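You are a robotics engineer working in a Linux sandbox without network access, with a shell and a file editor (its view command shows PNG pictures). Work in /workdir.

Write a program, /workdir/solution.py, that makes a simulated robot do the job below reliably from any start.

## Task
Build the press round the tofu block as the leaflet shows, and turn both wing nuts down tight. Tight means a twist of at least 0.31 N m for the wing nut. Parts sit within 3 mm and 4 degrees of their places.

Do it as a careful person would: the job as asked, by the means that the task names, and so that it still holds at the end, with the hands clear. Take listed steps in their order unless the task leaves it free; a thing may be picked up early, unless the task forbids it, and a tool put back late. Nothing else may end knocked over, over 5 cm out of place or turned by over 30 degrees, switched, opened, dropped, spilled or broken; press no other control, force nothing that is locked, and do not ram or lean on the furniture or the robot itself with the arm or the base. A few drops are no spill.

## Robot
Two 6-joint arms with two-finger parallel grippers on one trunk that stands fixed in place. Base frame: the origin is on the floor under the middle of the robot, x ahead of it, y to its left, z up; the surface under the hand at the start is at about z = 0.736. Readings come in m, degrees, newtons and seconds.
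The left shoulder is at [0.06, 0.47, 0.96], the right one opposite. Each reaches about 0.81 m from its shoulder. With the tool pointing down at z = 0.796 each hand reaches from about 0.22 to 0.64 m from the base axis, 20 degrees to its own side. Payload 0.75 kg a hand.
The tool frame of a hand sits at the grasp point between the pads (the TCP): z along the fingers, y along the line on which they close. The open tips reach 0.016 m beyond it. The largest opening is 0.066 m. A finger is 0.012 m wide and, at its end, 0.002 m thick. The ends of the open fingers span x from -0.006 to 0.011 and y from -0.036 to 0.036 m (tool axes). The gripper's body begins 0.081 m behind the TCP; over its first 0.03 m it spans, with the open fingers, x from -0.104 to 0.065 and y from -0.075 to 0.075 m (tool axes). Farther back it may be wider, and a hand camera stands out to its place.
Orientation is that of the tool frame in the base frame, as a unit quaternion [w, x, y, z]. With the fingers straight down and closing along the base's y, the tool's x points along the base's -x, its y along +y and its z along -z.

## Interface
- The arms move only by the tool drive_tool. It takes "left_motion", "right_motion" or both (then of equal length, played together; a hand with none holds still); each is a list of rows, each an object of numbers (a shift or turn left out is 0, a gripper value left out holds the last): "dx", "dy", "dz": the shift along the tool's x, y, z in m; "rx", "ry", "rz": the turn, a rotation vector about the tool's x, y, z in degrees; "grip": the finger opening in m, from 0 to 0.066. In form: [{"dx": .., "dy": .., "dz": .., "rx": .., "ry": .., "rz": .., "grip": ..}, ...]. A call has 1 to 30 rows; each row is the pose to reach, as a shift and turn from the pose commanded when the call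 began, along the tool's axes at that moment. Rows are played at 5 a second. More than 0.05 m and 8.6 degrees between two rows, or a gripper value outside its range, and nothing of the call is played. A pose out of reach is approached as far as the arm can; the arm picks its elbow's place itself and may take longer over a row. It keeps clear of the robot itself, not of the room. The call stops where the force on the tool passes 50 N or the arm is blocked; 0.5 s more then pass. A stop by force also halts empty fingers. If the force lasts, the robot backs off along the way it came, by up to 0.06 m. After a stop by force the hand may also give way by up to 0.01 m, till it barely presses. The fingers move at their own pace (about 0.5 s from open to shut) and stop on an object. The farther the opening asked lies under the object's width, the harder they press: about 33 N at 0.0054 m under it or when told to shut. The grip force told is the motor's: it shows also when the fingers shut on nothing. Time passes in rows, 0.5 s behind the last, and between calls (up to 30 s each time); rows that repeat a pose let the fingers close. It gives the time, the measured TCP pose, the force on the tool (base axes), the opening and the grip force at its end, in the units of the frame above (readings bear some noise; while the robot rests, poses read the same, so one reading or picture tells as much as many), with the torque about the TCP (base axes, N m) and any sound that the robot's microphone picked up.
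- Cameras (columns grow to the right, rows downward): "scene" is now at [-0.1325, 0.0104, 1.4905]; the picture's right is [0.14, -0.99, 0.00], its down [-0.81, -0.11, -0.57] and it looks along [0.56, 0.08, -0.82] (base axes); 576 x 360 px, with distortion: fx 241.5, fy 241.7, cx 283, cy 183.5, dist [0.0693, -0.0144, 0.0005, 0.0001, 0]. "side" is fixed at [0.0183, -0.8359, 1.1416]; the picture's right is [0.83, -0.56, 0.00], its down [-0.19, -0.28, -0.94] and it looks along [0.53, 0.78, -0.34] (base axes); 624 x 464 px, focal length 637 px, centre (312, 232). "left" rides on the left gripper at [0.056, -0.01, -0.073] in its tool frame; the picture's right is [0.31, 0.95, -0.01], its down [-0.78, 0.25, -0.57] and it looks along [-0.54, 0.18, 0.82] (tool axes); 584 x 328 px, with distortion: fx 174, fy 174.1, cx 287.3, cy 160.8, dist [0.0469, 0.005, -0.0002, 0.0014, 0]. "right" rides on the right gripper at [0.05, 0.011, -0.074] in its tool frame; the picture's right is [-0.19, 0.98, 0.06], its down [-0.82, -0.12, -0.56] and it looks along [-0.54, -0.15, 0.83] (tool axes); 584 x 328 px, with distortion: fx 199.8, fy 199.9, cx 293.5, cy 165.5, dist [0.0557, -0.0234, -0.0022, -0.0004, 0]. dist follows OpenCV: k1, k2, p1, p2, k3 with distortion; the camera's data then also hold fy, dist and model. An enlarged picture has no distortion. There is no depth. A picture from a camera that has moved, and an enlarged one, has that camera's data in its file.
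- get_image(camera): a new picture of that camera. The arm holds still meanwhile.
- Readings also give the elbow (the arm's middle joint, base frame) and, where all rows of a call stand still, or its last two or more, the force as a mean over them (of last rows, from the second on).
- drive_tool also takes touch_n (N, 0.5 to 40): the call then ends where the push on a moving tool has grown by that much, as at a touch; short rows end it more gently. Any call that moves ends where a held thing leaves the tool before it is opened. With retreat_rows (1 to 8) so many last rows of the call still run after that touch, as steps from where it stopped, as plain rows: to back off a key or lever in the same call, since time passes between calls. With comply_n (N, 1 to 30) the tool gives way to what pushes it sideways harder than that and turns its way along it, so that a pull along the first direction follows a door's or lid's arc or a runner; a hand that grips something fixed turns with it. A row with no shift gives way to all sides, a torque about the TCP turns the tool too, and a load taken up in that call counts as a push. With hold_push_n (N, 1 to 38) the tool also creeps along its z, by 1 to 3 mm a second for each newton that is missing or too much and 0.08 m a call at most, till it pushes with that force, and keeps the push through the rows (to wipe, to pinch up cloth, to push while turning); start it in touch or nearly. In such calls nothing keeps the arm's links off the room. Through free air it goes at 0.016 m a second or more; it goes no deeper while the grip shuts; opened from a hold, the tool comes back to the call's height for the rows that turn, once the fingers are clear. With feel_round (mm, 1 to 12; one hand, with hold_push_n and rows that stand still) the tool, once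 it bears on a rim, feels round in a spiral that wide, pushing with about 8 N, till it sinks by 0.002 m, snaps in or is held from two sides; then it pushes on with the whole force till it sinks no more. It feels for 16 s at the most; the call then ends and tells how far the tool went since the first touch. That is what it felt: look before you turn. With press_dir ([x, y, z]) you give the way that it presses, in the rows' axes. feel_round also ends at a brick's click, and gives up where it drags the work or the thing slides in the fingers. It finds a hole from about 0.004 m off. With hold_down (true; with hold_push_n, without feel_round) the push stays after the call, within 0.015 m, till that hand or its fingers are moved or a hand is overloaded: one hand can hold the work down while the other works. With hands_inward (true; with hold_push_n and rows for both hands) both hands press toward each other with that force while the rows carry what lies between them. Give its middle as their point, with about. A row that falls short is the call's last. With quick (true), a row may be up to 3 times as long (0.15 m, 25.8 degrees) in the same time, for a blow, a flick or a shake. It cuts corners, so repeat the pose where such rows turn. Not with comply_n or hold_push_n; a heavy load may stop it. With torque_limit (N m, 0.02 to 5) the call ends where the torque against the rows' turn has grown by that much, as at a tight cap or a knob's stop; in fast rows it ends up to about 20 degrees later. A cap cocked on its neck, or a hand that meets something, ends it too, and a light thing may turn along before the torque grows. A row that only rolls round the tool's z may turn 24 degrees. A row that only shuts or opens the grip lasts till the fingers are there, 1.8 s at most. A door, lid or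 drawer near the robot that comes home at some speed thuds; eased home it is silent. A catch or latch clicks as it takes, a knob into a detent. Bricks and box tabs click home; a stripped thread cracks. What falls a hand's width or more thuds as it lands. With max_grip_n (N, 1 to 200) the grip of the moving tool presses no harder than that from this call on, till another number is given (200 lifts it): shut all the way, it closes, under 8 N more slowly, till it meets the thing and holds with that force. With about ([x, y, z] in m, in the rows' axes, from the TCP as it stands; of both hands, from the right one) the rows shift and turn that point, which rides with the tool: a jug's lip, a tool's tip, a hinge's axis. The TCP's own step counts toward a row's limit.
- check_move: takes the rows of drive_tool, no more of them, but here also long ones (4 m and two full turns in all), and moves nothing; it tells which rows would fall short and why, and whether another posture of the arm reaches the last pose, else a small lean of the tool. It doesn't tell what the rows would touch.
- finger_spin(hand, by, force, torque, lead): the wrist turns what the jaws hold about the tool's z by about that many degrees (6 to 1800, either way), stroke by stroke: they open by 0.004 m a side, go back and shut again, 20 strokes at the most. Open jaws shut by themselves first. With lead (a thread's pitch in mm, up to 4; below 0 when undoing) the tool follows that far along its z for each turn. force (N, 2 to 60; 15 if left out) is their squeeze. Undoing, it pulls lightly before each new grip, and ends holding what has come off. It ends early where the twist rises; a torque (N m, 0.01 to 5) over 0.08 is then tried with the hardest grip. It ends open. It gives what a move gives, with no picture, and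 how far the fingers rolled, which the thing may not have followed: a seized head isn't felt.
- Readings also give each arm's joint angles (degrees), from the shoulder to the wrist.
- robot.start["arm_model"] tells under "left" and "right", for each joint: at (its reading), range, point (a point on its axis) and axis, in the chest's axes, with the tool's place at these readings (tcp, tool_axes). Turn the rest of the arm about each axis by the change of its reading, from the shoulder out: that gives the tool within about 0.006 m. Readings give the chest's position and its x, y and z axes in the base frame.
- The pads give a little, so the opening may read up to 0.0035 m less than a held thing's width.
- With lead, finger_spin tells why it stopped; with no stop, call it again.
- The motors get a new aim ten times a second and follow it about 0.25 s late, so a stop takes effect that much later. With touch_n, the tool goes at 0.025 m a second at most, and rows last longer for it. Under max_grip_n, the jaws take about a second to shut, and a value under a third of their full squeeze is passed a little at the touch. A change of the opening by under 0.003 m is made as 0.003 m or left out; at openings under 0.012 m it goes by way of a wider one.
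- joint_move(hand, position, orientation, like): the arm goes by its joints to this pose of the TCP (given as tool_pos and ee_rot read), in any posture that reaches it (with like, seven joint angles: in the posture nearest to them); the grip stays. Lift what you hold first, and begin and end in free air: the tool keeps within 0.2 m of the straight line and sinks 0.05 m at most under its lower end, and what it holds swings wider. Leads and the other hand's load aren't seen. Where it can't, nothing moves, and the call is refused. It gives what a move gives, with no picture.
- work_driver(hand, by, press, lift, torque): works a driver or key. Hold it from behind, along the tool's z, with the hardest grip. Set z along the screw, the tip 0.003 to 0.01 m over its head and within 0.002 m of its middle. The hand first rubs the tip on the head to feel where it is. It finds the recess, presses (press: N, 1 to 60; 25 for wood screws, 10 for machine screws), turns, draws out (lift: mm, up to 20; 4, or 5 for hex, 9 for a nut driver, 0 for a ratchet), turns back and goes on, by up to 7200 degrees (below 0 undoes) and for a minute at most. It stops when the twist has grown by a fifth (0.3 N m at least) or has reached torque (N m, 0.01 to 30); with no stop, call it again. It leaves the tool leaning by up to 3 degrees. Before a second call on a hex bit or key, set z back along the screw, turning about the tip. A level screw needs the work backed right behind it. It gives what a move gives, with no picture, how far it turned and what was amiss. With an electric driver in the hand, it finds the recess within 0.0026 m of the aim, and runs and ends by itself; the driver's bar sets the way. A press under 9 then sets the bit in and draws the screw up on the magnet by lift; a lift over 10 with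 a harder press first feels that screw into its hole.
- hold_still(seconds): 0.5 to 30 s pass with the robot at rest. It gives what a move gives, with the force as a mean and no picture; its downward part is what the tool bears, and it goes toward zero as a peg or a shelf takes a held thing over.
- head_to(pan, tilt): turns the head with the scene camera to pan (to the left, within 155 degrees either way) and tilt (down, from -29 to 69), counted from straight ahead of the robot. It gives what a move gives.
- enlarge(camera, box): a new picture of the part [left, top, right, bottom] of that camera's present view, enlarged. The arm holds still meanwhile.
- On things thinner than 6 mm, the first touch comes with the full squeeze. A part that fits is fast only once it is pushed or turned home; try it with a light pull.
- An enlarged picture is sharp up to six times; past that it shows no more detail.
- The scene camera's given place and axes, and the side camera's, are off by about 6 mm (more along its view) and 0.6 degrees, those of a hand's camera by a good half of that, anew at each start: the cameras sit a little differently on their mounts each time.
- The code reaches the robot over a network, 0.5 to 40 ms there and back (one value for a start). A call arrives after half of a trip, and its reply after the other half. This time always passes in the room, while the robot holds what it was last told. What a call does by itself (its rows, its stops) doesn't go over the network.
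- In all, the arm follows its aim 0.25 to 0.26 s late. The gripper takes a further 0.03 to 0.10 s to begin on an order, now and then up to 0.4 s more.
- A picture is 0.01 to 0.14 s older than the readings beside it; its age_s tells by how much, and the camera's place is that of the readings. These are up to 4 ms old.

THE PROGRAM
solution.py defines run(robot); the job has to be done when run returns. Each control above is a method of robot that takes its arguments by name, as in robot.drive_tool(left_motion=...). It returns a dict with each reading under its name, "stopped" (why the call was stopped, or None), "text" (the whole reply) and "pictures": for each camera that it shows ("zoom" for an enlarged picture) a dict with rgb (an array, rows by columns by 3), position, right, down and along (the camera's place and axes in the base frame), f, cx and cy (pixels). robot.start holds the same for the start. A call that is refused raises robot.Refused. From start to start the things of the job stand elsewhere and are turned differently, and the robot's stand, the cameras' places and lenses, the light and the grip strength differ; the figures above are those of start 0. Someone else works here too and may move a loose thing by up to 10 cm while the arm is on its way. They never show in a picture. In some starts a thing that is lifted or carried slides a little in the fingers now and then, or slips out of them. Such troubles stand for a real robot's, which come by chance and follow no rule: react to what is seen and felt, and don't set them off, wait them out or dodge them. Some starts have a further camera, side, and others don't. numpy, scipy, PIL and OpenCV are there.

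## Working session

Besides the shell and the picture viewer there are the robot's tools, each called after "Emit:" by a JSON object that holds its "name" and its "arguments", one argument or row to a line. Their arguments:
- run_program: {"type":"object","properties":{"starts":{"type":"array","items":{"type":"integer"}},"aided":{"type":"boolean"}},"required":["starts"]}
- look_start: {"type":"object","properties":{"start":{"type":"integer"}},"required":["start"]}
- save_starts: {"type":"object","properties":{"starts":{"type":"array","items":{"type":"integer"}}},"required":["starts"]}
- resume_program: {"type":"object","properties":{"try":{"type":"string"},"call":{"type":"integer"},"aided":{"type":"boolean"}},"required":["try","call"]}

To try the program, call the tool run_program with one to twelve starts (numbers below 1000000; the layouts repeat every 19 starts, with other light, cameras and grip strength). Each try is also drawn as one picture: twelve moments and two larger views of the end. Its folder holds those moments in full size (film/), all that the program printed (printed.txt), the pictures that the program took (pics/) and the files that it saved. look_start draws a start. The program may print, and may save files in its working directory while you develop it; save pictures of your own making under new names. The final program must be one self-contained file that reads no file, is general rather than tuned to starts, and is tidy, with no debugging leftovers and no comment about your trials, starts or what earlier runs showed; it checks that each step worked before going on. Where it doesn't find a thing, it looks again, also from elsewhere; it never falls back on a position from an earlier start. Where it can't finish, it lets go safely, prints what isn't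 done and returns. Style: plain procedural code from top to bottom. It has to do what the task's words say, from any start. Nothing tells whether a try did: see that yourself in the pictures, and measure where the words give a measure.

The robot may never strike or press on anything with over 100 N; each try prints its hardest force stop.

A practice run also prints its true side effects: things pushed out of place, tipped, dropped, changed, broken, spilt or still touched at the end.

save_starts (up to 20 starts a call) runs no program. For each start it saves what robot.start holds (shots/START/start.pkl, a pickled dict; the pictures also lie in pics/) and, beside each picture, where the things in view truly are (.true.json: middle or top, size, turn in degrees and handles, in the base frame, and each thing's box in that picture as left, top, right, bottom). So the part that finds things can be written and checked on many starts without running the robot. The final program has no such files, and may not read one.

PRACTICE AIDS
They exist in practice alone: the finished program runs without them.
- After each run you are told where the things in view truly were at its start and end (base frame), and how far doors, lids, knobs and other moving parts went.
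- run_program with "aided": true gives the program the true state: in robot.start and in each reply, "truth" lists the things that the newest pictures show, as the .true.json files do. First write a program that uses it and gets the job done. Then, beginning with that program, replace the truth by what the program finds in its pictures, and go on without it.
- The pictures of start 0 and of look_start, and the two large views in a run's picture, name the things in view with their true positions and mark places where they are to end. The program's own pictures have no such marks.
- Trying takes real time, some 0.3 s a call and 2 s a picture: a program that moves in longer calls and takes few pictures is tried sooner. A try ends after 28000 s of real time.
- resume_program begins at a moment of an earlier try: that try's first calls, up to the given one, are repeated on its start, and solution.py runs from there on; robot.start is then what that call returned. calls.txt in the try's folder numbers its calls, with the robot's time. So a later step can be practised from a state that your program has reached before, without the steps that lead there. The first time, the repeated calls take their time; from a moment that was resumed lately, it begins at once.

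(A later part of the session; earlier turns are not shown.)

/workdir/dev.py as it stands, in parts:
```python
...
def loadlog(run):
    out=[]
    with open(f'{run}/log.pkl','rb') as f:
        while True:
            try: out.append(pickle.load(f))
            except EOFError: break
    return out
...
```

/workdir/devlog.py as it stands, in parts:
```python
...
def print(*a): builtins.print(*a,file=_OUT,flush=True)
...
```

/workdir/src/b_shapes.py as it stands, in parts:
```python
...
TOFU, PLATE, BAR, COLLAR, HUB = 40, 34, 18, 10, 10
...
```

```bash
cd /workdir && export PYTHONPATH=$PYTHONPATH:/workdir && cat dev.py | head -30; grep -n -A28 "STROKE" runs/032_start58/out.txt | sed -n 100,150p | cut -c1-170; python - <<'E'
from dev import loadlog
L=loadlog('runs/032_start58')
for n,k,r in L[-420:-380]:
    print(r['n'],n,{a:(len(b) if isinstance(b,list) else b) for a,b in k.items()},r.get('time'),r.get('left_tool_pos'),r.get('right_tool_pos'),r.get('left_width'),r.get('right_width'))
E
```

```text
import pickle, numpy as np, json, glob, os
from PIL import Image
def loadlog(run):
    out=[]
    with open(f'{run}/log.pkl','rb') as f:
        while True:
            try: out.append(pickle.load(f))
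            except EOFError: break
    return out
def loadpic(path):
    p=json.load(open(path.replace('.png','.json')))
    p={k:(np.array(v) if isinstance(v,list) else v) for k,v in p.items()}
    p['rgb']=np.array(Image.open(path).convert('RGB')); return p
import cv2
def loadsrc(*names):
    G={}
    exec(compile(''.join(open(f).read() for f in sorted(glob.glob('/workdir/src/*.py')) if not names or os.path.basename(f)[0] in names),'SRC','exec'),G)
    return G
NAME={'press base':'base','tofu block':'tofu','narrow side board':'narrow side','wide side board':'wide side','narrow end board':'narrow end','wide end board':'wide end','pressing plate':'plate','cross bar':'bar','press collar':'collar','wing nut':'nut'}
def overlay(G,view,bodies,others=(),up=2,crop=None):
    im=cv2.resize(view['rgb'],None,fx=up,fy=up,interpolation=cv2.INTER_CUBIC)
    s=G['visible_samples'](view,list(bodies),list(others)+view.get('hiding',[]),4)
    for p,c in zip(s['pixel'],s['crease']):
        q=((p+0.5)*up-0.5).round().astype(int)
        im[max(q[1],0):q[1]+1+(up>1),max(q[0],0):q[0]+1+(up>1)]=(0,255,255) if c else (255,0,255)
    return im
def montage(ims,cols,path):
    h=max(i.shape[0] for i in ims); w=max(i.shape[1] for i in ims)
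    M=np.zeros((h*((len(ims)+cols-1)//cols),w*cols,3),np.uint8)
    for k,i in enumerate(ims): M[(k//cols)*h:(k//cols)*h+i.shape[0],(k%cols)*w:(k%cols)*w+i.shape[1]]=i
840-      centre [-0.4 -0.9  0.2  1.8 -0.  -0.2] 0.7
841-  PLATE t1833 plate 0.87/82 -0.30 -1.67 bar 0.99/203 -1.10 -1.09
842-  [1187] look nut m 0.89/198 views 0.95 0.90 0.94 hand [ 0. -0.  0. -0.  0. -0.] moved [ 0.   0.1 -0.   0.   0.  -1. ]
843-   NUT h 3.13 right base [360.7 -43.1] 90.2
844-  [1190] look nut m 0.95/226 views 0.94 0.95 0.98 hand [ 0. -0. -0. -0.  0. -0.] moved [-0.1  0.1 -0.3  0.   0.  -0.4]
845-   NUT h 3.07 left base [360.7 -42.3] 90.1
846:  STROKE t1833 3.15* 3.25*
847-      centre [-0.6 -0.7  0.7  0.9  0.  -0.2] 0.8
848-      centre [ 0.4 -0.5  0.9  0.9 -0.2 -0.2] 0.6
849-      centre [ 1.3 -1.3  0.6  2.1 -0.4 -0.6] 1.7
850-      centre [-0.  -0.2  0.5  2.4 -0.1 -0.1] 0.2
851-  PLATE t1855 plate 0.96/81 -0.30 -1.52 bar 1.00/202 -1.17 -0.95
852-  [1207] look nut m 0.91/193 views 0.95 0.89 0.96 hand [ 0. -0.  0.  0.  0. -0.] moved [ 0.1  0.2 -0.   0.   0.  -0.2]
853-   NUT h 2.51 right base [361.  -41.9] 90.1
854-  [1210] look nut m 0.95/216 views 0.93 0.94 0.98 hand [ 0.  0. -0. -0.  0. -0.] moved [-0.2  0.  -0.1  0.   0.  -0.3]
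855-   NUT h 2.52 left base [361.3 -41.5] 90.0
856:  STROKE t1855 2.52* 2.58*
857-      centre [ 3.1  2.3 -0.4  0.8  0.6  0.2] 3.8
858-      centre [ 0.  -0.4 -0.2  0.1  1.4  0.4] 0.4
859-      centre [ 1.9 -1.7 -1.1 -0.  -0.  -0.1] 2.6
860-      centre [ 0.8  0.1 -0.8  0.5  0.2 -0.3] 0.8
861-      centre [ 0.8  0.1 -0.8  0.5  0.2 -0.3] 0.8
862-      centre [ 0.8  0.1 -0.8  0.5  0.2 -0.3] 0.8
863-      centre [ 0.9  0.2 -0.8  0.5  0.2 -0.3] 0.9
864-      centre [ 0.2  0.4 -1.2  0.5  0.4 -0.3] 0.5
865-  PLATE t1884 plate 0.94/81 -0.37 -1.93 bar 0.99/203 -0.99 -0.91
866-  [1232] look nut m 0.93/197 views 0.95 0.91 0.99 hand [ 0. -0. -0. -0. -0.  0.] moved [ 0.1  0.  -0.2  0.   0.  -1.4]
867-   NUT h 1.75 right base [362.1 -42.4] 90.3
868-  [1235] look nut m 0.95/224 views 0.92 0.95 0.98 hand [ 0.  0. -0. -0.  0. -0.] moved [-0.3 -0.1 -0.2  0.   0.   0. ]
869-   NUT h 1.76 left base [362.5 -41.8] 90.3
870:  STROKE t1884 1.84* 1.88*
871-      centre [-0.4  0.2  0.3  0.1  1.3  0.3] 0.6
872-      centre [-0.1 -1.2 -0.9  0.6  0.5 -0.4] 1.1
873-      centre [ 0.8  0.4 -0.8  1.1  0.3 -0.1] 1.0
874-      centre [ 0.8  0.4 -0.9  1.1  0.3 -0.1] 1.0
875-      centre [ 0.8  0.4 -0.9  1.1  0.3 -0.1] 1.0
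876-      centre [ 0.8  0.4 -0.9  1.1  0.3 -0.1] 1.0
877-      centre [ 0.8  0.4 -0.9  1.1  0.3 -0.1] 1.0
878-      centre [ 1.   0.6 -0.9  1.1  0.2 -0.1] 1.3
879-      centre [ 1.   0.6 -0.9  1.1  0.2 -0.1] 1.3
880-  PLATE t1912 plate 0.96/81 -0.27 -1.44 bar 0.99/204 -1.11 -0.91
881-  [1257] look nut m 0.91/197 views 0.95 0.89 0.99 hand [ 0. -0. -0. -0.  0.  0.] moved [ 0.2  0.  -0.1  0.   0.  -0.3]
882-   NUT h 1.12 right base [362.1 -42.2] 90.4
883-  [1260] look nut m 0.97/222 views 0.92 0.95 0.99 hand [ 0. -0. -0. -0.  0. -0.] moved [-0.3  0.1 -0.4  0.   0.   0. ]
884-   NUT h 0.88 left base [362.4 -41.5] 90.3
885:  STROKE t1912 1.18* 1.10*
886-      centre [ 1.  -0.   0.5  0.6  0.5  0.1] 0.9
887-      centre [ 0.6 -0.   0.7  0.6  0.6  0.1] 0.5
888-      centre [ 2.  -0.2 -1.   0.7 -0.5 -0.1] 2.1
889-      centre [ 1.  -0.4 -0.9  0.7 -0.2 -0.1] 1.0
890-      centre [ 1.1  0.2 -0.9  0.8 -0.2 -0.2] 1.2
1095 drive_tool {'left_motion': 1, 'right_motion': 1, 'torque_limit': 0.3} 1728.8 [0.3488, 0.0815, 0.9132] [0.3444, -0.1562, 0.9139] 0.044 0.0659
1096 drive_tool {'right_motion': 4, 'max_grip_n': 200} 1730.3 [0.3488, 0.0815, 0.9132] [0.3447, -0.1559, 0.9139] 0.044 0.0559
1097 drive_tool {'right_motion': 4, 'max_grip_n': 5} 1732.5 [0.3487, 0.0815, 0.9132] [0.3441, -0.1551, 0.9139] 0.044 0.0451
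1098 drive_tool {'right_motion': 4, 'max_grip_n': 200} 1733.8 [0.3487, 0.0815, 0.9132] [0.3441, -0.1551, 0.9139] 0.044 0.044
1099 drive_tool {'left_motion': 12, 'right_motion': 12, 'torque_limit': 0.3} 1736.7 [0.3496, 0.0833, 0.9132] [0.3456, -0.1595, 0.9136] 0.044 0.044
1100 drive_tool {'left_motion': 3, 'right_motion': 3} 1738.8 [0.3497, 0.0825, 0.9131] [0.346, -0.1591, 0.9135] 0.0659 0.0659
1101 enlarge {'camera': 'scene', 'box': 4} None None None None None
1102 get_image {'camera': 'right'} None None None None None
1103 enlarge {'camera': 'right', 'box': 4} None None None None None
1104 enlarge {'camera': 'scene', 'box': 4} None None None None None
1105 get_image {'camera': 'left'} None None None None None
1106 enlarge {'camera': 'left', 'box': 4} None None None None None
1107 enlarge {'camera': 'scene', 'box': 4} None None None None None
1108 drive_tool {'left_motion': 12, 'right_motion': 12} 1742.7 [0.3497, 0.0826, 0.913] [0.3449, -0.157, 0.9135] 0.0659 0.0659
1109 drive_tool {'left_motion': 3} 1743.9 [0.3498, 0.0824, 0.913] [0.3451, -0.1567, 0.9135] 0.0659 0.0659
1110 drive_tool {'left_motion': 3} 1745.0 [0.3485, 0.0831, 0.913] [0.3451, -0.1567, 0.9135] 0.0659 0.0659
1111 drive_tool {'right_motion': 3} 1746.1 [0.3485, 0.0832, 0.913] [0.3458, -0.1551, 0.9134] 0.0659 0.0659
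1112 drive_tool {'right_motion': 3} 1747.2 [0.3485, 0.0832, 0.913] [0.3458, -0.1551, 0.9134] 0.0659 0.0659
1113 drive_tool {'right_motion': 3} 1748.3 [0.3485, 0.0832, 0.913] [0.3458, -0.1551, 0.9134] 0.0659 0.0659
1114 drive_tool {'right_motion': 3} 1749.5 [0.3485, 0.0832, 0.913] [0.3451, -0.155, 0.9134] 0.0659 0.0659
1115 drive_tool {'left_motion': 4, 'max_grip_n': 200} 1751.0 [0.3484, 0.0838, 0.9129] [0.3451, -0.155, 0.9134] 0.0559 0.0659
1116 drive_tool {'left_motion': 4, 'max_grip_n': 5} 1753.1 [0.3485, 0.0831, 0.9128] [0.3451, -0.155, 0.9134] 0.0448 0.0659
1117 drive_tool {'left_motion': 4, 'max_grip_n': 200} 1754.4 [0.3485, 0.0831, 0.9128] [0.3451, -0.155, 0.9134] 0.044 0.0659
1118 drive_tool {'left_motion': 1, 'right_motion': 1, 'torque_limit': 0.3} 1755.2 [0.3485, 0.0832, 0.9128] [0.3455, -0.1546, 0.9134] 0.044 0.0659
1119 drive_tool {'right_motion': 4, 'max_grip_n': 200} 1756.7 [0.3485, 0.0832, 0.9128] [0.3448, -0.1543, 0.9134] 0.044 0.0559
1120 drive_tool {'right_motion': 4, 'max_grip_n': 5} 1758.8 [0.3485, 0.0832, 0.9128] [0.345, -0.1549, 0.9134] 0.044 0.0451
1121 drive_tool {'right_motion': 4, 'max_grip_n': 200} 1760.1 [0.3485, 0.0832, 0.9128] [0.345, -0.1549, 0.9134] 0.044 0.044
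1122 drive_tool {'left_motion': 12, 'right_motion': 12, 'torque_limit': 0.3} 1763.0 [0.3496, 0.0835, 0.913] [0.3464, -0.1572, 0.9131] 0.0444 0.044
1123 drive_tool {'left_motion': 3, 'right_motion': 3} 1764.4 [0.3479, 0.0834, 0.9131] [0.3464, -0.1571, 0.9131] 0.0659 0.0659
1124 enlarge {'camera': 'scene', 'box': 4} None None None None None
1125 get_image {'camera': 'right'} None None None None None
1126 enlarge {'camera': 'right', 'box': 4} None None None None None
1127 enlarge {'camera': 'scene', 'box': 4} None None None None None
1128 get_image {'camera': 'left'} None None None None None
1129 enlarge {'camera': 'left', 'box': 4} None None None None None
1130 enlarge {'camera': 'scene', 'box': 4} None None None None None
1131 drive_tool {'left_motion': 12, 'right_motion': 12} 1768.3 [0.3491, 0.083, 0.913] [0.3457, -0.157, 0.9133] 0.0659 0.0659
1132 drive_tool {'left_motion': 5} 1769.9 [0.3528, 0.0863, 0.912] [0.3457, -0.1571, 0.9133] 0.0659 0.0659
1133 drive_tool {'left_motion': 3} 1771.0 [0.3488, 0.0846, 0.9122] [0.3457, -0.1571, 0.9133] 0.0659 0.0659
1134 drive_tool {'right_motion': 5} 1772.5 [0.3488, 0.0846, 0.9122] [0.3479, -0.1559, 0.9128] 0.0659 0.0659
```

```bash
cd /workdir && export PYTHONPATH=$PYTHONPATH:/workdir && python cr.py 032 58 83 77 78 1 60 && sed -n 1,40p src/b_shapes.py
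```

```text
# ---------------------------------------------------------------- shapes
# A shape is drawn in mm, with x along its length and its origin under its middle. It has lines (edges that can be
# seen) and solids (convex pieces that hide things and can be bumped into). A body is a shape with a pose.

PLAIN, WOOD, WHITE, GREEN, BLUE, BLACK, ANY = range(7)
PALE = ("tofu", "narrow side", "wide side", "plate", "nut")
DECK, BED, ROD_X, ROD_TOP = 22, 26, 103, 138
SIDE_Y, END_X, BOARD, NOTCH_WIDTH, NOTCH_DEPTH = 35, 67, 12, 13.5, 10.3
TOFU, PLATE, BAR, COLLAR, HUB = 40, 34, 18, 10, 10
WING_SPAN, WING, DISH_FLOOR, TIP = 42, 3.7, 4, 16


def new_shape():
    return dict(lines=[], solids=[])


def add_line(shape, a, b, face1, face2, radius, paint, trust=1.0):
    """A straight edge between two faces, rounded with that radius."""
    a, b, face1, face2 = (np.array(v, float) for v in (a, b, face1, face2))
    size = length(b - a)
    along = (b - a) / size
    gap = min(radius + 0.7, size / 2)
    steps = np.linspace(gap, size - gap, max(1, int(size - 2 * gap)))
    core = a + steps[:, None] * along - radius * (face1 + face2) / max(1 + face1 @ face2, 0.2)
    shape["lines"].append((core, along, face1, face2, radius, paint, trust))


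def add_solid(shape, corners, paint, radius=0.0):
    corners = np.array(corners, float)
    planes = np.unique(np.round(ConvexHull(corners).equations, 5), axis=0)
    shape["solids"].append(dict(corners=corners, planes=planes, paint=paint, skin=0.2 + 0.35 * radius))


def box_corners(low, high):
    return [(x, y, z) for x in (low[0], high[0]) for y in (low[1], high[1]) for z in (low[2], high[2])]


def add_outline(shape, outline, width, radius, paint, trust=1.0):
    """The edges of an anticlockwise outline in x and z that is drawn out along y."""
```

View /tmp/m.png

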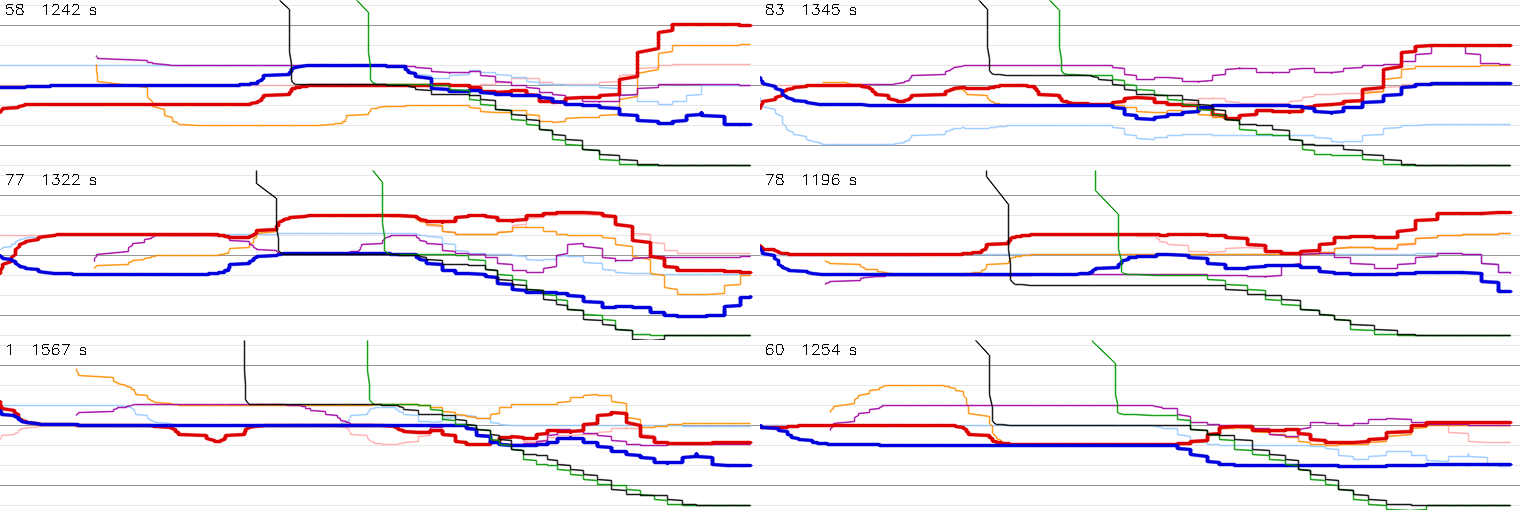

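```bash
cd /workdir && export PYTHONPATH=$PYTHONPATH:/workdir && cat > sk.py <<'E'
# sk.py glob : per stroke plate change against what hands and base did
import sys,glob,re,numpy as np
from dev import loadlog
np.set_printoptions(suppress=True,precision=2,linewidth=200)
R=[]
for d in sorted(glob.glob('runs/'+sys.argv[1])):
    L=loadlog(d); M=[(k,r) for n,k,r in L if n=='drive_tool']; T=np.array([r['time'] for k,r in M])
    prev=None; base=None; cur=None
    for l in open(d+'/out.txt'):
        w=l.split()
        if l.startswith('  STROKE'): cur=dict(t0=float(w[1][1:]),h=np.mean([float(x.strip('*')) for x in w[2:4]]),both=l.count('*')==2,b0=base,p0=prev)
        elif l.startswith('  PLATE'):
            prev=np.array([float(w[i]) for i in(4,5,8,9)])
            if cur: cur.update(t1=float(w[1][1:]),p1=prev)
        elif 'NUT h' in l:
            base=np.array([float(x) for x in re.findall(r'-?\d+\.?\d*',l.split('base')[1])])
            if cur and 'p1' in cur:
                if cur['p0'] is not None and cur['both']:
                    S=[M[i][1] for i in np.nonzero((T>cur['t0']+1)&(T<cur['t1']+.6))[0]]
                    P=lambda r:np.r_[r['left_tool_pos'],r['right_tool_pos']]*1e3
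                    i0=[i for i,r in enumerate(S) if min(r['left_width'],r['right_width'])<.06][0]-1
                    F=lambda r:np.r_[r['left_contact_force'],r['right_contact_force']]
                    R.append(np.r_[cur['h'],cur['p1']-cur['p0'],base-cur['b0'],P(S[-3])-P(S[i0]),P(S[-2])-P(S[-3]),P(S[-1])-P(S[-2]),cur['p0'][1],cur['t1']-cur['t0']])
                cur=None
R=np.array(R); N='h px py bx by Bx By Byaw'.split()+[a+b+c for a in('close','roll','open') for b in'LR' for c in'xyz']+['y0','dt']
for name,F,col in(('free',R[R[:,0]>1.2],2),('loaded',R[R[:,0]<.9],1)):
    print(name,len(F))
    for i,n in enumerate(N): print('  %-8s %.2f+-%.2f r %.2f'%(n,F[:,i].mean(),F[:,i].std(),np.corrcoef(F[:,i],F[:,col])[0,1]),end='\n' if i%4==3 else '')
E
python sk.py '032*'
```

```text
free 93
  h        4.19+-1.82 r -0.08  px       0.00+-0.09 r 0.08  py       -0.09+-0.32 r 1.00  bx       0.01+-0.30 r -0.08
  by       -0.06+-0.56 r 0.38  Bx       -0.28+-0.78 r -0.12  By       0.55+-0.89 r 0.06  Byaw     -0.15+-0.31 r -0.07
  closeLx  -0.12+-0.43 r 0.02  closeLy  0.16+-0.70 r 0.07  closeLz  -0.06+-0.60 r -0.08  closeRx  -0.18+-0.51 r -0.01
  closeRy  0.11+-0.67 r 0.00  closeRz  -0.03+-0.38 r 0.06  rollLx   0.63+-0.88 r 0.06  rollLy   -0.10+-1.17 r -0.18
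  rollLz   -0.16+-0.28 r 0.13  rollRx   0.24+-0.78 r 0.06  rollRy   -0.70+-1.45 r -0.01  rollRz   -0.24+-0.26 r 0.00
  openLx   -0.31+-0.65 r 0.14  openLy   0.45+-0.76 r 0.07  openLz   -0.02+-0.28 r 0.06  openRx   -0.04+-0.54 r 0.10
  openRy   0.58+-0.76 r 0.05  openRz   -0.03+-0.14 r 0.12  y0       -0.95+-1.03 r -0.08  dt       25.78+-4.09 r 0.08
loaded 19
  h        0.24+-0.44 r -0.00  px       0.19+-0.54 r 1.00  py       0.13+-0.30 r 0.16  bx       0.08+-0.55 r 0.85
  by       0.29+-0.44 r 0.45  Bx       -0.20+-0.68 r 0.21  By       1.02+-1.20 r -0.22  Byaw     -0.47+-0.62 r 0.14
  closeLx  0.47+-0.70 r 0.01  closeLy  0.02+-1.01 r -0.18  closeLz  -0.34+-0.48 r -0.09  closeRx  -0.25+-0.72 r 0.34
  closeRy  0.34+-1.10 r -0.19  closeRz  -0.13+-0.32 r -0.08  rollLx   0.43+-1.09 r -0.10  rollLy   0.37+-0.84 r -0.14
  rollLz   0.00+-0.16 r 0.01  rollRx   -0.67+-1.52 r 0.04  rollRy   0.51+-0.99 r -0.17  rollRz   -0.06+-0.20 r 0.00
  openLx   -0.38+-0.53 r 0.01  openLy   0.52+-0.62 r 0.13  openLz   0.08+-0.14 r -0.09  openRx   0.01+-0.48 r -0.09
  openRy   0.02+-0.47 r 0.39  openRz   0.05+-0.26 r 0.11  y0       -1.52+-1.01 r 0.28  dt       32.21+-6.42 r 0.03
```

```bash
cd /workdir && export PYTHONPATH=$PYTHONPATH:/workdir; python - <<'E'
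import glob
for d in sorted(glob.glob('runs/032*')):
    out=[]
    for l in open(d+'/out.txt'):
        w=l.split()
        if l.startswith('  STROKE'): tag='a' if '*' not in w[3] else 'b' if '*' not in w[2] else ''
        elif 'PUSHED' in l: tag='P'
        elif 'STOP' in l: tag=globals().get('tag','')+'!'
        elif l.startswith('  PLATE'): out.append('%s(%.1f|%.1f)'%(tag,float(w[4]),float(w[8])))
    print(d[14:],out[0],'..',*out[-11:])
E
grep -h WIND runs/032_start84/out.txt | cut -c1-400 | head -3; grep -n "HIGHEST\b.*=\|LOWEST.*=" src/e_kinematics.py; grep -n -i "^HAND\|^FINGER" -A3 src/*.py | cut -c1-170 | head -20
```

```text
1 a(-0.2|1.1) .. (-0.2|1.4) (0.7|1.7) a(0.5|0.7) b(1.6|-0.8) a(-0.2|0.5) b!(-0.2|0.5) a!(-0.3|0.5) P(-0.1|0.4) P(-0.2|0.5) P(-0.2|0.4) P(-0.2|0.6)
58 a(-0.3|-1.0) .. (-0.3|-1.2) (-0.4|-1.0) (-0.3|-1.1) (-0.3|-1.1) (1.1|0.2) a!(2.4|1.7) P(2.5|1.7) b!(2.5|1.8) P(2.4|1.9) P(2.5|1.9) P(2.5|1.7)
59 a(-0.4|0.2) .. (-0.3|0.6) (-0.3|0.6) (-0.3|0.8) (-0.4|0.5) b(0.1|0.9) a(0.6|1.4) !(0.6|1.4) P(0.3|1.2) P(0.3|1.2) P(0.3|1.2) P(0.3|1.2)
6 (-0.3|-0.7) .. (0.1|-0.8) (0.1|-0.8) (0.0|0.1) (-0.1|-0.9) b(0.0|-1.0) a(0.1|0.2) !(0.2|-0.8) P(0.2|-0.8) P(0.2|-0.8) P(0.1|-0.8) P(0.1|-0.8)
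60 (-0.6|-0.5) .. (-0.6|-0.5) (-0.7|-0.6) (-0.7|-0.7) (-0.7|-0.8) (-0.5|-0.5) (-0.0|0.1) !(0.1|0.2) P(-0.0|0.2) P(0.1|0.3) P(0.0|0.2) P(0.0|0.2)
61 a(0.4|-0.0) .. (0.3|-0.1) (0.3|-0.3) (0.1|-0.1) !(-0.1|-0.5) P(-0.1|-0.4) b!(-0.1|-0.5) P(-0.1|-0.4) P(-0.2|-0.4) P(-0.1|-0.4) P(-0.2|-0.5) P(-0.2|-0.6)
76 b(-0.1|1.4) .. (-0.3|1.3) (-0.2|1.2) (-0.0|1.1) (-0.0|0.9) (0.7|1.5) a!(1.7|1.5) P(1.7|1.5) b!(1.8|1.5) P(1.7|1.6) P(1.7|1.5) P(1.6|1.6)
77 a(1.7|1.6) .. (1.9|1.2) (2.0|1.2) (2.0|1.1) (1.5|0.5) (0.3|-0.5) b!(-0.6|-1.2) P(-0.8|-1.2) a!(-0.7|-1.2) P(-0.7|-1.3) P(-0.7|-1.3) P(-0.7|-1.2)
78 a(0.6|0.1) .. (0.7|0.2) (0.8|0.5) (0.9|0.5) (0.8|0.4) (0.8|0.4) (0.9|0.3) !(1.7|1.0) P(1.6|0.9) P(1.7|1.1) P(1.5|0.9) P(1.8|1.1)
81 (-0.7|0.4) .. (-0.4|0.5) (-0.6|0.3) (-0.6|0.4) (-0.3|0.3) (0.4|0.9) a!(0.4|1.0) b!(0.3|0.9) P(0.3|1.0) P(0.3|1.0) P(0.2|1.0) P(0.3|1.0)
83 a(-0.7|-0.9) .. a(-1.0|-0.6) b(-1.0|-1.4) a(-1.2|-0.7) b(-0.3|-0.6) a(1.9|1.6) a!(2.2|1.6) P(2.3|1.7) b!(2.3|1.8) P(2.2|1.9) P(2.3|1.9) P(2.2|1.6)
84 (0.6|0.9) .. b(0.2|0.0) a(0.2|0.7) (0.3|0.1) (0.3|0.1) (0.2|0.4) !(0.3|0.6) P(0.3|0.6) P(0.2|0.6) P(0.2|0.6) P(0.2|0.6) P(0.3|0.3)
   WIND left t1925 -6.8:0.08 -6.0:0.07 -5.3:0.09 -4.1:0.11 -3.2:0.09 -1.7:0.07 -1.0:0.10 0.1:0.15 0.6:0.14 1.3:0.20 1.8:0.29 2.2:0.37 2.6:0.33 3.1:0.33 3.5:0.32 4.1:0.32 4.5:0.34 4.9:0.38 5.5:0.34 6.0:0.35 6.4:0.35 6.9:0.33 7.4:0.36 7.8:0.40 8.6:0.40 8.9:0.40 9.6:0.41 9.8:0.38 10.4:0.39 11.0:0.47 11.2:0.43 11.8:0.41 12.4:0.45 13.0:0.45 13.2:0.46 13.8:0.44 14.4:0.49 15.0:0.46 15.2:0.45 15.7:0.49 16
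   WIND right t1978 -5.9:0.05 -5.2:0.04 -4.3:0.06 -2.8:0.06 -2.4:0.09 -1.1:0.10 0.1:0.15 0.1:0.18 0.3:0.25 0.9:0.30 1.3:0.34 1.6:0.39 2.0:0.45 2.5:0.46 3.3:0.41 3.6:0.42 4.0:0.42 4.8:0.45 5.1:0.41 5.4:0.46 6.1:0.46 6.3:0.47 7.1:0.47 7.4:0.50 8.0:0.52 8.8:0.49 8.9:0.45 9.6:0.52 9.9:0.54 10.5:0.56 11.0:0.56 11.6:0.50 11.8:0.52 12.4:0.51 12.9:0.55 13.4:0.55 14.0:0.55 14.2:0.50 14.7:0.49 15.1:0.57
   WIND right t2019 -6.3:0.04 -5.5:0.05 -4.4:0.03 -3.3:0.04 -2.4:0.04 -1.4:0.08 -0.6:0.12 0.3:0.14 1.6:0.05 2.6:0.05 3.6:0.08 4.4:0.08 5.4:0.14 6.3:0.13 7.2:0.10 8.2:0.24 8.4:0.22 8.9:0.34 9.2:0.42 9.5:0.42 10.0:0.63
6:LOWEST = np.array([-150, -60, 26, -100, 14, -168]) * DEG
7:HIGHEST = np.array([150, 69, 150, 100, 120, 168]) * DEG
src/h_plan.py:34:FINGERTIP = np.r_[2.7, 0, TIP] * MM
src/h_plan.py-35-
src/h_plan.py-36-
src/h_plan.py-37-def both_signs(values):
```

```bash
cd /workdir && cat src/g_look.py | sed -n 1,260p
```

```text
# ---------------------------------------------------------------- looking

PART_COUNTS = {"tofu": 1, "wide side": 2, "plate": 1, "narrow side": 2, "bar": 1, "wide end": 2, "narrow end": 2,
               "collar": 2, "nut": 2}
REVERSIBLE = ("tofu", "wide side", "wide end", "bar", "collar")
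UPPER_ARM_SHAPE, FOREARM_SHAPE = box_shape((-35, -45, 0), (95, 45, 335)), box_shape((-32, -35, -310), (32, 35, 25))


def hand_body(arm, margin=1.5 * MM):
    return dict(shape=gripper_shape(arm["opening"], arm["mount"][:3, 3]), pose=hand_pose(arm), margin=margin)


def finger_body(arm):
    body = hand_body(arm, 0.8 * MM)
    body["shape"]["solids"] = body["shape"]["solids"][:4]
    return body


def arm_bodies(cell):
    bodies = []
    for arm in cell["arms"]:
        frames = twist(arm["error"][WHOLE], MIDDLE) @ arm_frames(arm, arm["joints"])
        bodies += [hand_body(arm, 3 * MM), dict(shape=UPPER_ARM_SHAPE, pose=frames[1]),
                   dict(shape=FOREARM_SHAPE, pose=frames[3])]
    return bodies


def enlarged(cell, name, pose, points):
    """An enlarged picture in which that camera, at that pose, shows these points."""
    picture = cell["robot"].start["pictures"][name]
    whole = np.array(picture["rgb"].shape[1::-1])
    pixels = project(dict(pose=pose, f=picture["f"], centre=(picture["cx"], picture["cy"])), points)[0]
    size = whole * np.clip((np.ptp(pixels, axis=0) / whole).max(), 1 / 6, 0.98)
    corner = np.clip((pixels.min(0) + pixels.max(0) - size) / 2, 0, whole - size)
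    return cell["robot"].enlarge(camera=name, box=np.r_[corner, corner + size].astype(int).tolist())["pictures"]["zoom"]


def scene_view(cell, points):
    pose = cell["scene"]["pose"]
    return make_view(enlarged(cell, "scene", pose, points), cell["scene"]["grey"], pose, arm_bodies(cell), cell["parts"])


def hand_view(cell, arm, points=None):
    side, pose = arm["side"], hand_pose(arm) @ arm["mount"]
    if points is None:
        picture = cell["robot"].get_image(camera=side)["pictures"][side]
    else:
        picture = enlarged(cell, side, pose, points)
    return dict(make_view(picture, arm["grey"], pose, [finger_body(arm)], cell["parts"]), joints=arm["joints"])


def table_views(cell):
    return [scene_view(cell, box_corners((NEAR, y - 0.3, TABLE), (FAR, y + 0.3, TABLE + 0.03))) for y in (-0.3, 0, 0.3)]


def fit_hand(arm, own_views, other_views, bodies, freedoms, others=()):
    """A fit in which the hand may be elsewhere than thought. Gives the tool's pose and the doubt about it."""
    joints = own_views[0]["joints"]
    tool = dict(pose=true_pose(arm, joints))
    riders = [tool] + [body for body in bodies if body is arm["held"]]
    for view in own_views:
        view["pose"], view["hiding"][0]["pose"] = tool["pose"] @ arm["mount"], tool["pose"]
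        riders += [view, view["hiding"][0]]
    effects = error_effects(arm, joints)
    free = freedom(riders, tool["pose"][:3, 3], effects @ arm["doubt"] @ effects.T)
    fit(own_views + other_views, bodies, [free] + freedoms, others)
    return tool["pose"], free["doubt"]


def resize(cell, size):
    cell.update(size=size, shapes=part_shapes(size))
    for part in cell["parts"]:
        part["shape"] = cell["shapes"][part["kind"]]


def find_base(cell, views):
    """Finds the base; how far off it seems tells the size of all the parts."""
    eye = cell["scene"]["pose"][:3, 3]
    found = []
    for size in np.arange(0.93, 1.14, 0.05) * MM:
        for base in search(views[1:2], part_shapes(size)["base"], 0, [], 1):
            fit(views, [base], [freedom([base], base["pose"][:3, 3], [0.02, 0.01, 0.02, 0, 0, DEG])])
            factor = (eye[2] - TABLE) / (eye[2] - base["pose"][2, 3])
            base["pose"][:3, 3] = eye + (base["pose"][:3, 3] - eye) * factor
            found.append(dict(base, kind="base", size=size * factor))
    cell["base"] = max(found, key=lambda base: base["match"], default=dict(match=0))
    if cell["base"]["match"] < 0.7:
        raise Failed("the base was not found")
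    cell["parts"] = [cell["base"]]
    resize(cell, cell["base"]["size"])


def missing_kinds(cell):
    return [kind for kind, count in PART_COUNTS.items() for _ in range(count - len(parts_of(cell, kind)))]


def standing_height(kind):
    return DISH_FLOOR * MM if kind == "tofu" else 0


def find_standing_parts(cell, views):
    for kind in missing_kinds(cell):
        found = search(views, cell["shapes"][kind], standing_height(kind), cell["parts"], 6)
        if found and found[0]["match"] > 0.86:
            cell["parts"].append(dict(found[0], kind=kind))
        if not found or found[0]["match"] < 0.9: print('  search', kind, [('%.2f' % f['match'], (f['pose'][:3, 3] / MM).round()) for f in found[:2]])


def find_dish(cell):
    """Finds the dish under the tofu, and its size, unless it shows better where it was."""
    tofu, known = parts_of(cell, "tofu")[0], parts_of(cell, "dish")
    cell["parts"] = [part for part in cell["parts"] if not among(part, known)]
    view = scene_view(cell, centre_of(tofu) + ring_ways(8) * 0.11)
    pose = level_pose(np.r_[centre_of(tofu)[:2], TABLE], yaw_of(tofu["pose"]))
    dishes = [dict(kind="dish", shape=finished(dish_shape(), size * MM), pose=pose) for size in np.arange(0.93, 1.13, 0.02)]
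    for dish in dishes:
        fit([view], [dish], [sliding(dish, 8 * MM, 5 * DEG)], cell["parts"])
    print('  dish', [round(d['match'], 2) for d in known + dishes])
    cell["parts"].append(max(known + dishes, key=lambda dish: dish["match"]))
    cell["parts"][-1].update({"home": dish["home"] for dish in known if "home" in dish})


def parts_of(cell, kind):
    return [part for part in cell["parts"] if part["kind"] == kind]


def forget_part(cell, part):
    cell["parts"] = [other for other in cell["parts"] if other is not part]


def press_parts(cell):
    return [cell["base"]] + cell["built"]


def loose_parts(cell):
    return [part for part in cell["parts"] if not among(part, press_parts(cell))]


def lookout_joints(arm):
    """High poses from which a hand's camera sees its side of the table."""
    side = np.sign(arm["shoulder"][1])
    poses = []
    for x, y, tilt, aside, spin in ((0.42, 0.33, 0, 0, -130), (0.58, 0.33, 15, 15, -60), (0.52, 0.18, 20, -20, 0),
                                    (0.42, 0.08, 25, 15, 70), (0.36, 0.17, 0, -10, 140)):
        bearing = np.arctan2(side * y - arm["shoulder"][1], x - arm["shoulder"][0])
        poses.append(level_pose((x, side * y, TABLE + 0.21), bearing) @ turn(np.r_[aside, -tilt, 0] * DEG)
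                     @ turn(Y * np.pi) @ turn(-Z * side * spin * DEG))
    return joints_for(arm, np.array(poses))


def relearn(arm, sightings, stretch):
    forget_error(arm, slice(None))
    forget_error(arm, STRETCH, stretch)
    for view, free in sightings:
        tool = view["pose"] @ inverse(arm["mount"])
        learn_error(arm, view["joints"], tool, free["doubt"])
        forget_error(arm, LOCAL)


def calibrate(cell, scene_views):
    """Finds where the cameras truly sit, how the arms err, and how large the parts truly are."""
    parts, sightings = cell["parts"], []
    for arm in cell["arms"]:
        views = []
        for joints in lookout_joints(arm):
            follow(cell, [(arm, [joints])], 0.045)
            views.append(hand_view(cell, arm))
        park(cell)
        on_tool = [dict(view, pose=arm["mount"], hiding=[]) for view in views]
        fit(on_tool, [dict(finger_body(arm), pose=np.eye(4), margin=0)],
            [freedom(on_tool, arm["mount"][:3, 3], [3 * MM] * 3 + [0.25 * DEG] * 3)])
        arm["mount"] = on_tool[0]["pose"]
        good = []
        for least, view in itertools.product((0.7, 0.55, 0.45), views):
            if not among(view, good):
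                tool, doubt = fit_hand(arm, [view], [], parts, [])
                if view["match"] > least:
                    learn_error(arm, view["joints"], tool, doubt)
                    forget_error(arm, LOCAL, 4)
                    good.append(view)
        if len(good) < 3:
            raise Failed(f"the {arm['side']} hand's camera did not find the parts")
        sightings.append([(view, freedom([view] + view["hiding"], view["hiding"][0]["pose"][:3, 3],
                                         [2 * MM] * 3 + [0.5 * DEG] * 3)) for view in good])
    head = freedom(scene_views + [cell["scene"]], cell["base"]["pose"][:3, 3], [2 * MM] * 3 + [0.6 * DEG] * 3)
    fit(scene_views + [view for own in sightings for view, _ in own], parts,
        [head] + [free for own in sightings for _, free in own] + [sliding(part, 2 * MM, 2 * DEG) for part in parts[1:]],
        rounds=4, guess=False)
    for arm, own in zip(cell["arms"], sightings):
        relearn(arm, own, 1)
    factor = 1 / (1 + np.mean([arm["error"][STRETCH] for arm in cell["arms"]]))
    for thing in parts + scene_views + [cell["scene"]] + [view for own in sightings for view, _ in own]:
        thing["pose"] = stretched(thing["pose"], factor)
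    resize(cell, cell["size"] * factor)
    for arm, own in zip(cell["arms"], sightings):
        relearn(arm, own, 0.2)


def survey(cell, pan):
    """Finds the parts and gets to know the robot's errors, with the head turned so many degrees to the left."""
    robot = cell["robot"]
    for arm in cell["arms"]:
        forget_error(arm, slice(None))
        take_command(cell, arm)
    follow(cell, [(arm, [parked_joints(arm)]) for arm in cell["arms"]], 0.045)
    robot.head_to(pan=pan, tilt=50)
    picture = robot.get_image(camera="scene")["pictures"]["scene"]
    cell.update(parts=[], scene=dict(pose=camera_pose(picture), grey=table_grey(picture)))
    views = table_views(cell)
    find_base(cell, views)
    find_standing_parts(cell, views)
    calibrate(cell, views)
    robot_frame = twist(np.mean([arm["error"][WHOLE] for arm in cell["arms"]], 0), MIDDLE)
    cell["front"] = carry_points(robot_frame, (0.225, 0, TABLE)) * [1, 1, 0] + Z * TABLE
    cell["fixtures"] = [dict(shape=box_shape((-400, -700, 0), corner), pose=shift(cell["front"]))
                        for corner in ((5, 700, 15), (-44, 700, 140))]
    review(cell)


def set_poses(bodies, poses):
    for body, pose in zip(bodies, poses):
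        body["pose"] = pose


def wider_and_wider(members):
    """Yields how widely to search. A long part is also tried farther along, since its long edges suit anywhere."""
    yield from (1, 4)
    for slide in (-0.035, 0.035) * int(members[0]["shape"]["span"] > 0.04):
        motion = shift(slide * members[0]["pose"][:3, 0])
        set_poses(members, [motion @ member["pose"] for member in members])
        yield 4


def look(cell, arm, target, spread, axes=np.eye(3), about=None):
    """Fits the hand, the target and the parts round it to new pictures. Tells whether the target was there.

    spread is how far the target is likely to have shifted and turned, along these axes and about that point.
    """
    middle, base = centre_of(target), cell["base"]
    radius = max(target["shape"]["span"] + 0.03, 0.06)
    frame = middle + ring_ways(8) * radius
    own = [hand_view(cell, arm)] + ([hand_view(cell, arm, middle + ring_ways(8) * 0.045)] if radius < 0.07 else [])
    scene = scene_view(cell, np.r_[frame + Z * 0.02, frame - Z * 0.06])
    near = [part for part in cell["parts"] if length(centre_of(part) - middle) < 0.15 + part["shape"]["span"]]
    press, before = press_parts(cell), [part["pose"] for part in cell["parts"]]
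    best, members = dict(match=0.62, poses=before), press if target is base else [target]
    for factor in wider_and_wider(members):
        freedoms = [sliding(part, 0.5 * MM, 0.4 * DEG) for part in near if not among(part, [target, base])]
        if target is not base:
            freedoms.append(freedom(press, base["pose"][:3, 3], factor * np.r_[1.5 * MM, 1.5 * MM, 0, 0, 0, 0.6 * DEG]))
        freedoms.append(freedom(members, middle if about is None else about, factor * np.array(spread), axes))
        hand = fit_hand(arm, own, [scene], near, freedoms, [part for part in cell["parts"] if not among(part, near)])
        if target["seen"] > 12 and target["match"] > best["match"] + (0.05 if factor == 1 else 0.03 + 5 / target["seen"]):
            best = dict(match=target["match"], hand=hand, poses=[
                part["pose"] if part["match"] > 0.6 or among(part, press) else pose
                for part, pose in zip(cell["parts"], before)])
        set_poses(cell["parts"], before)
        if best["match"] > 0.88:
            break
    set_poses(cell["parts"], best["poses"])
```

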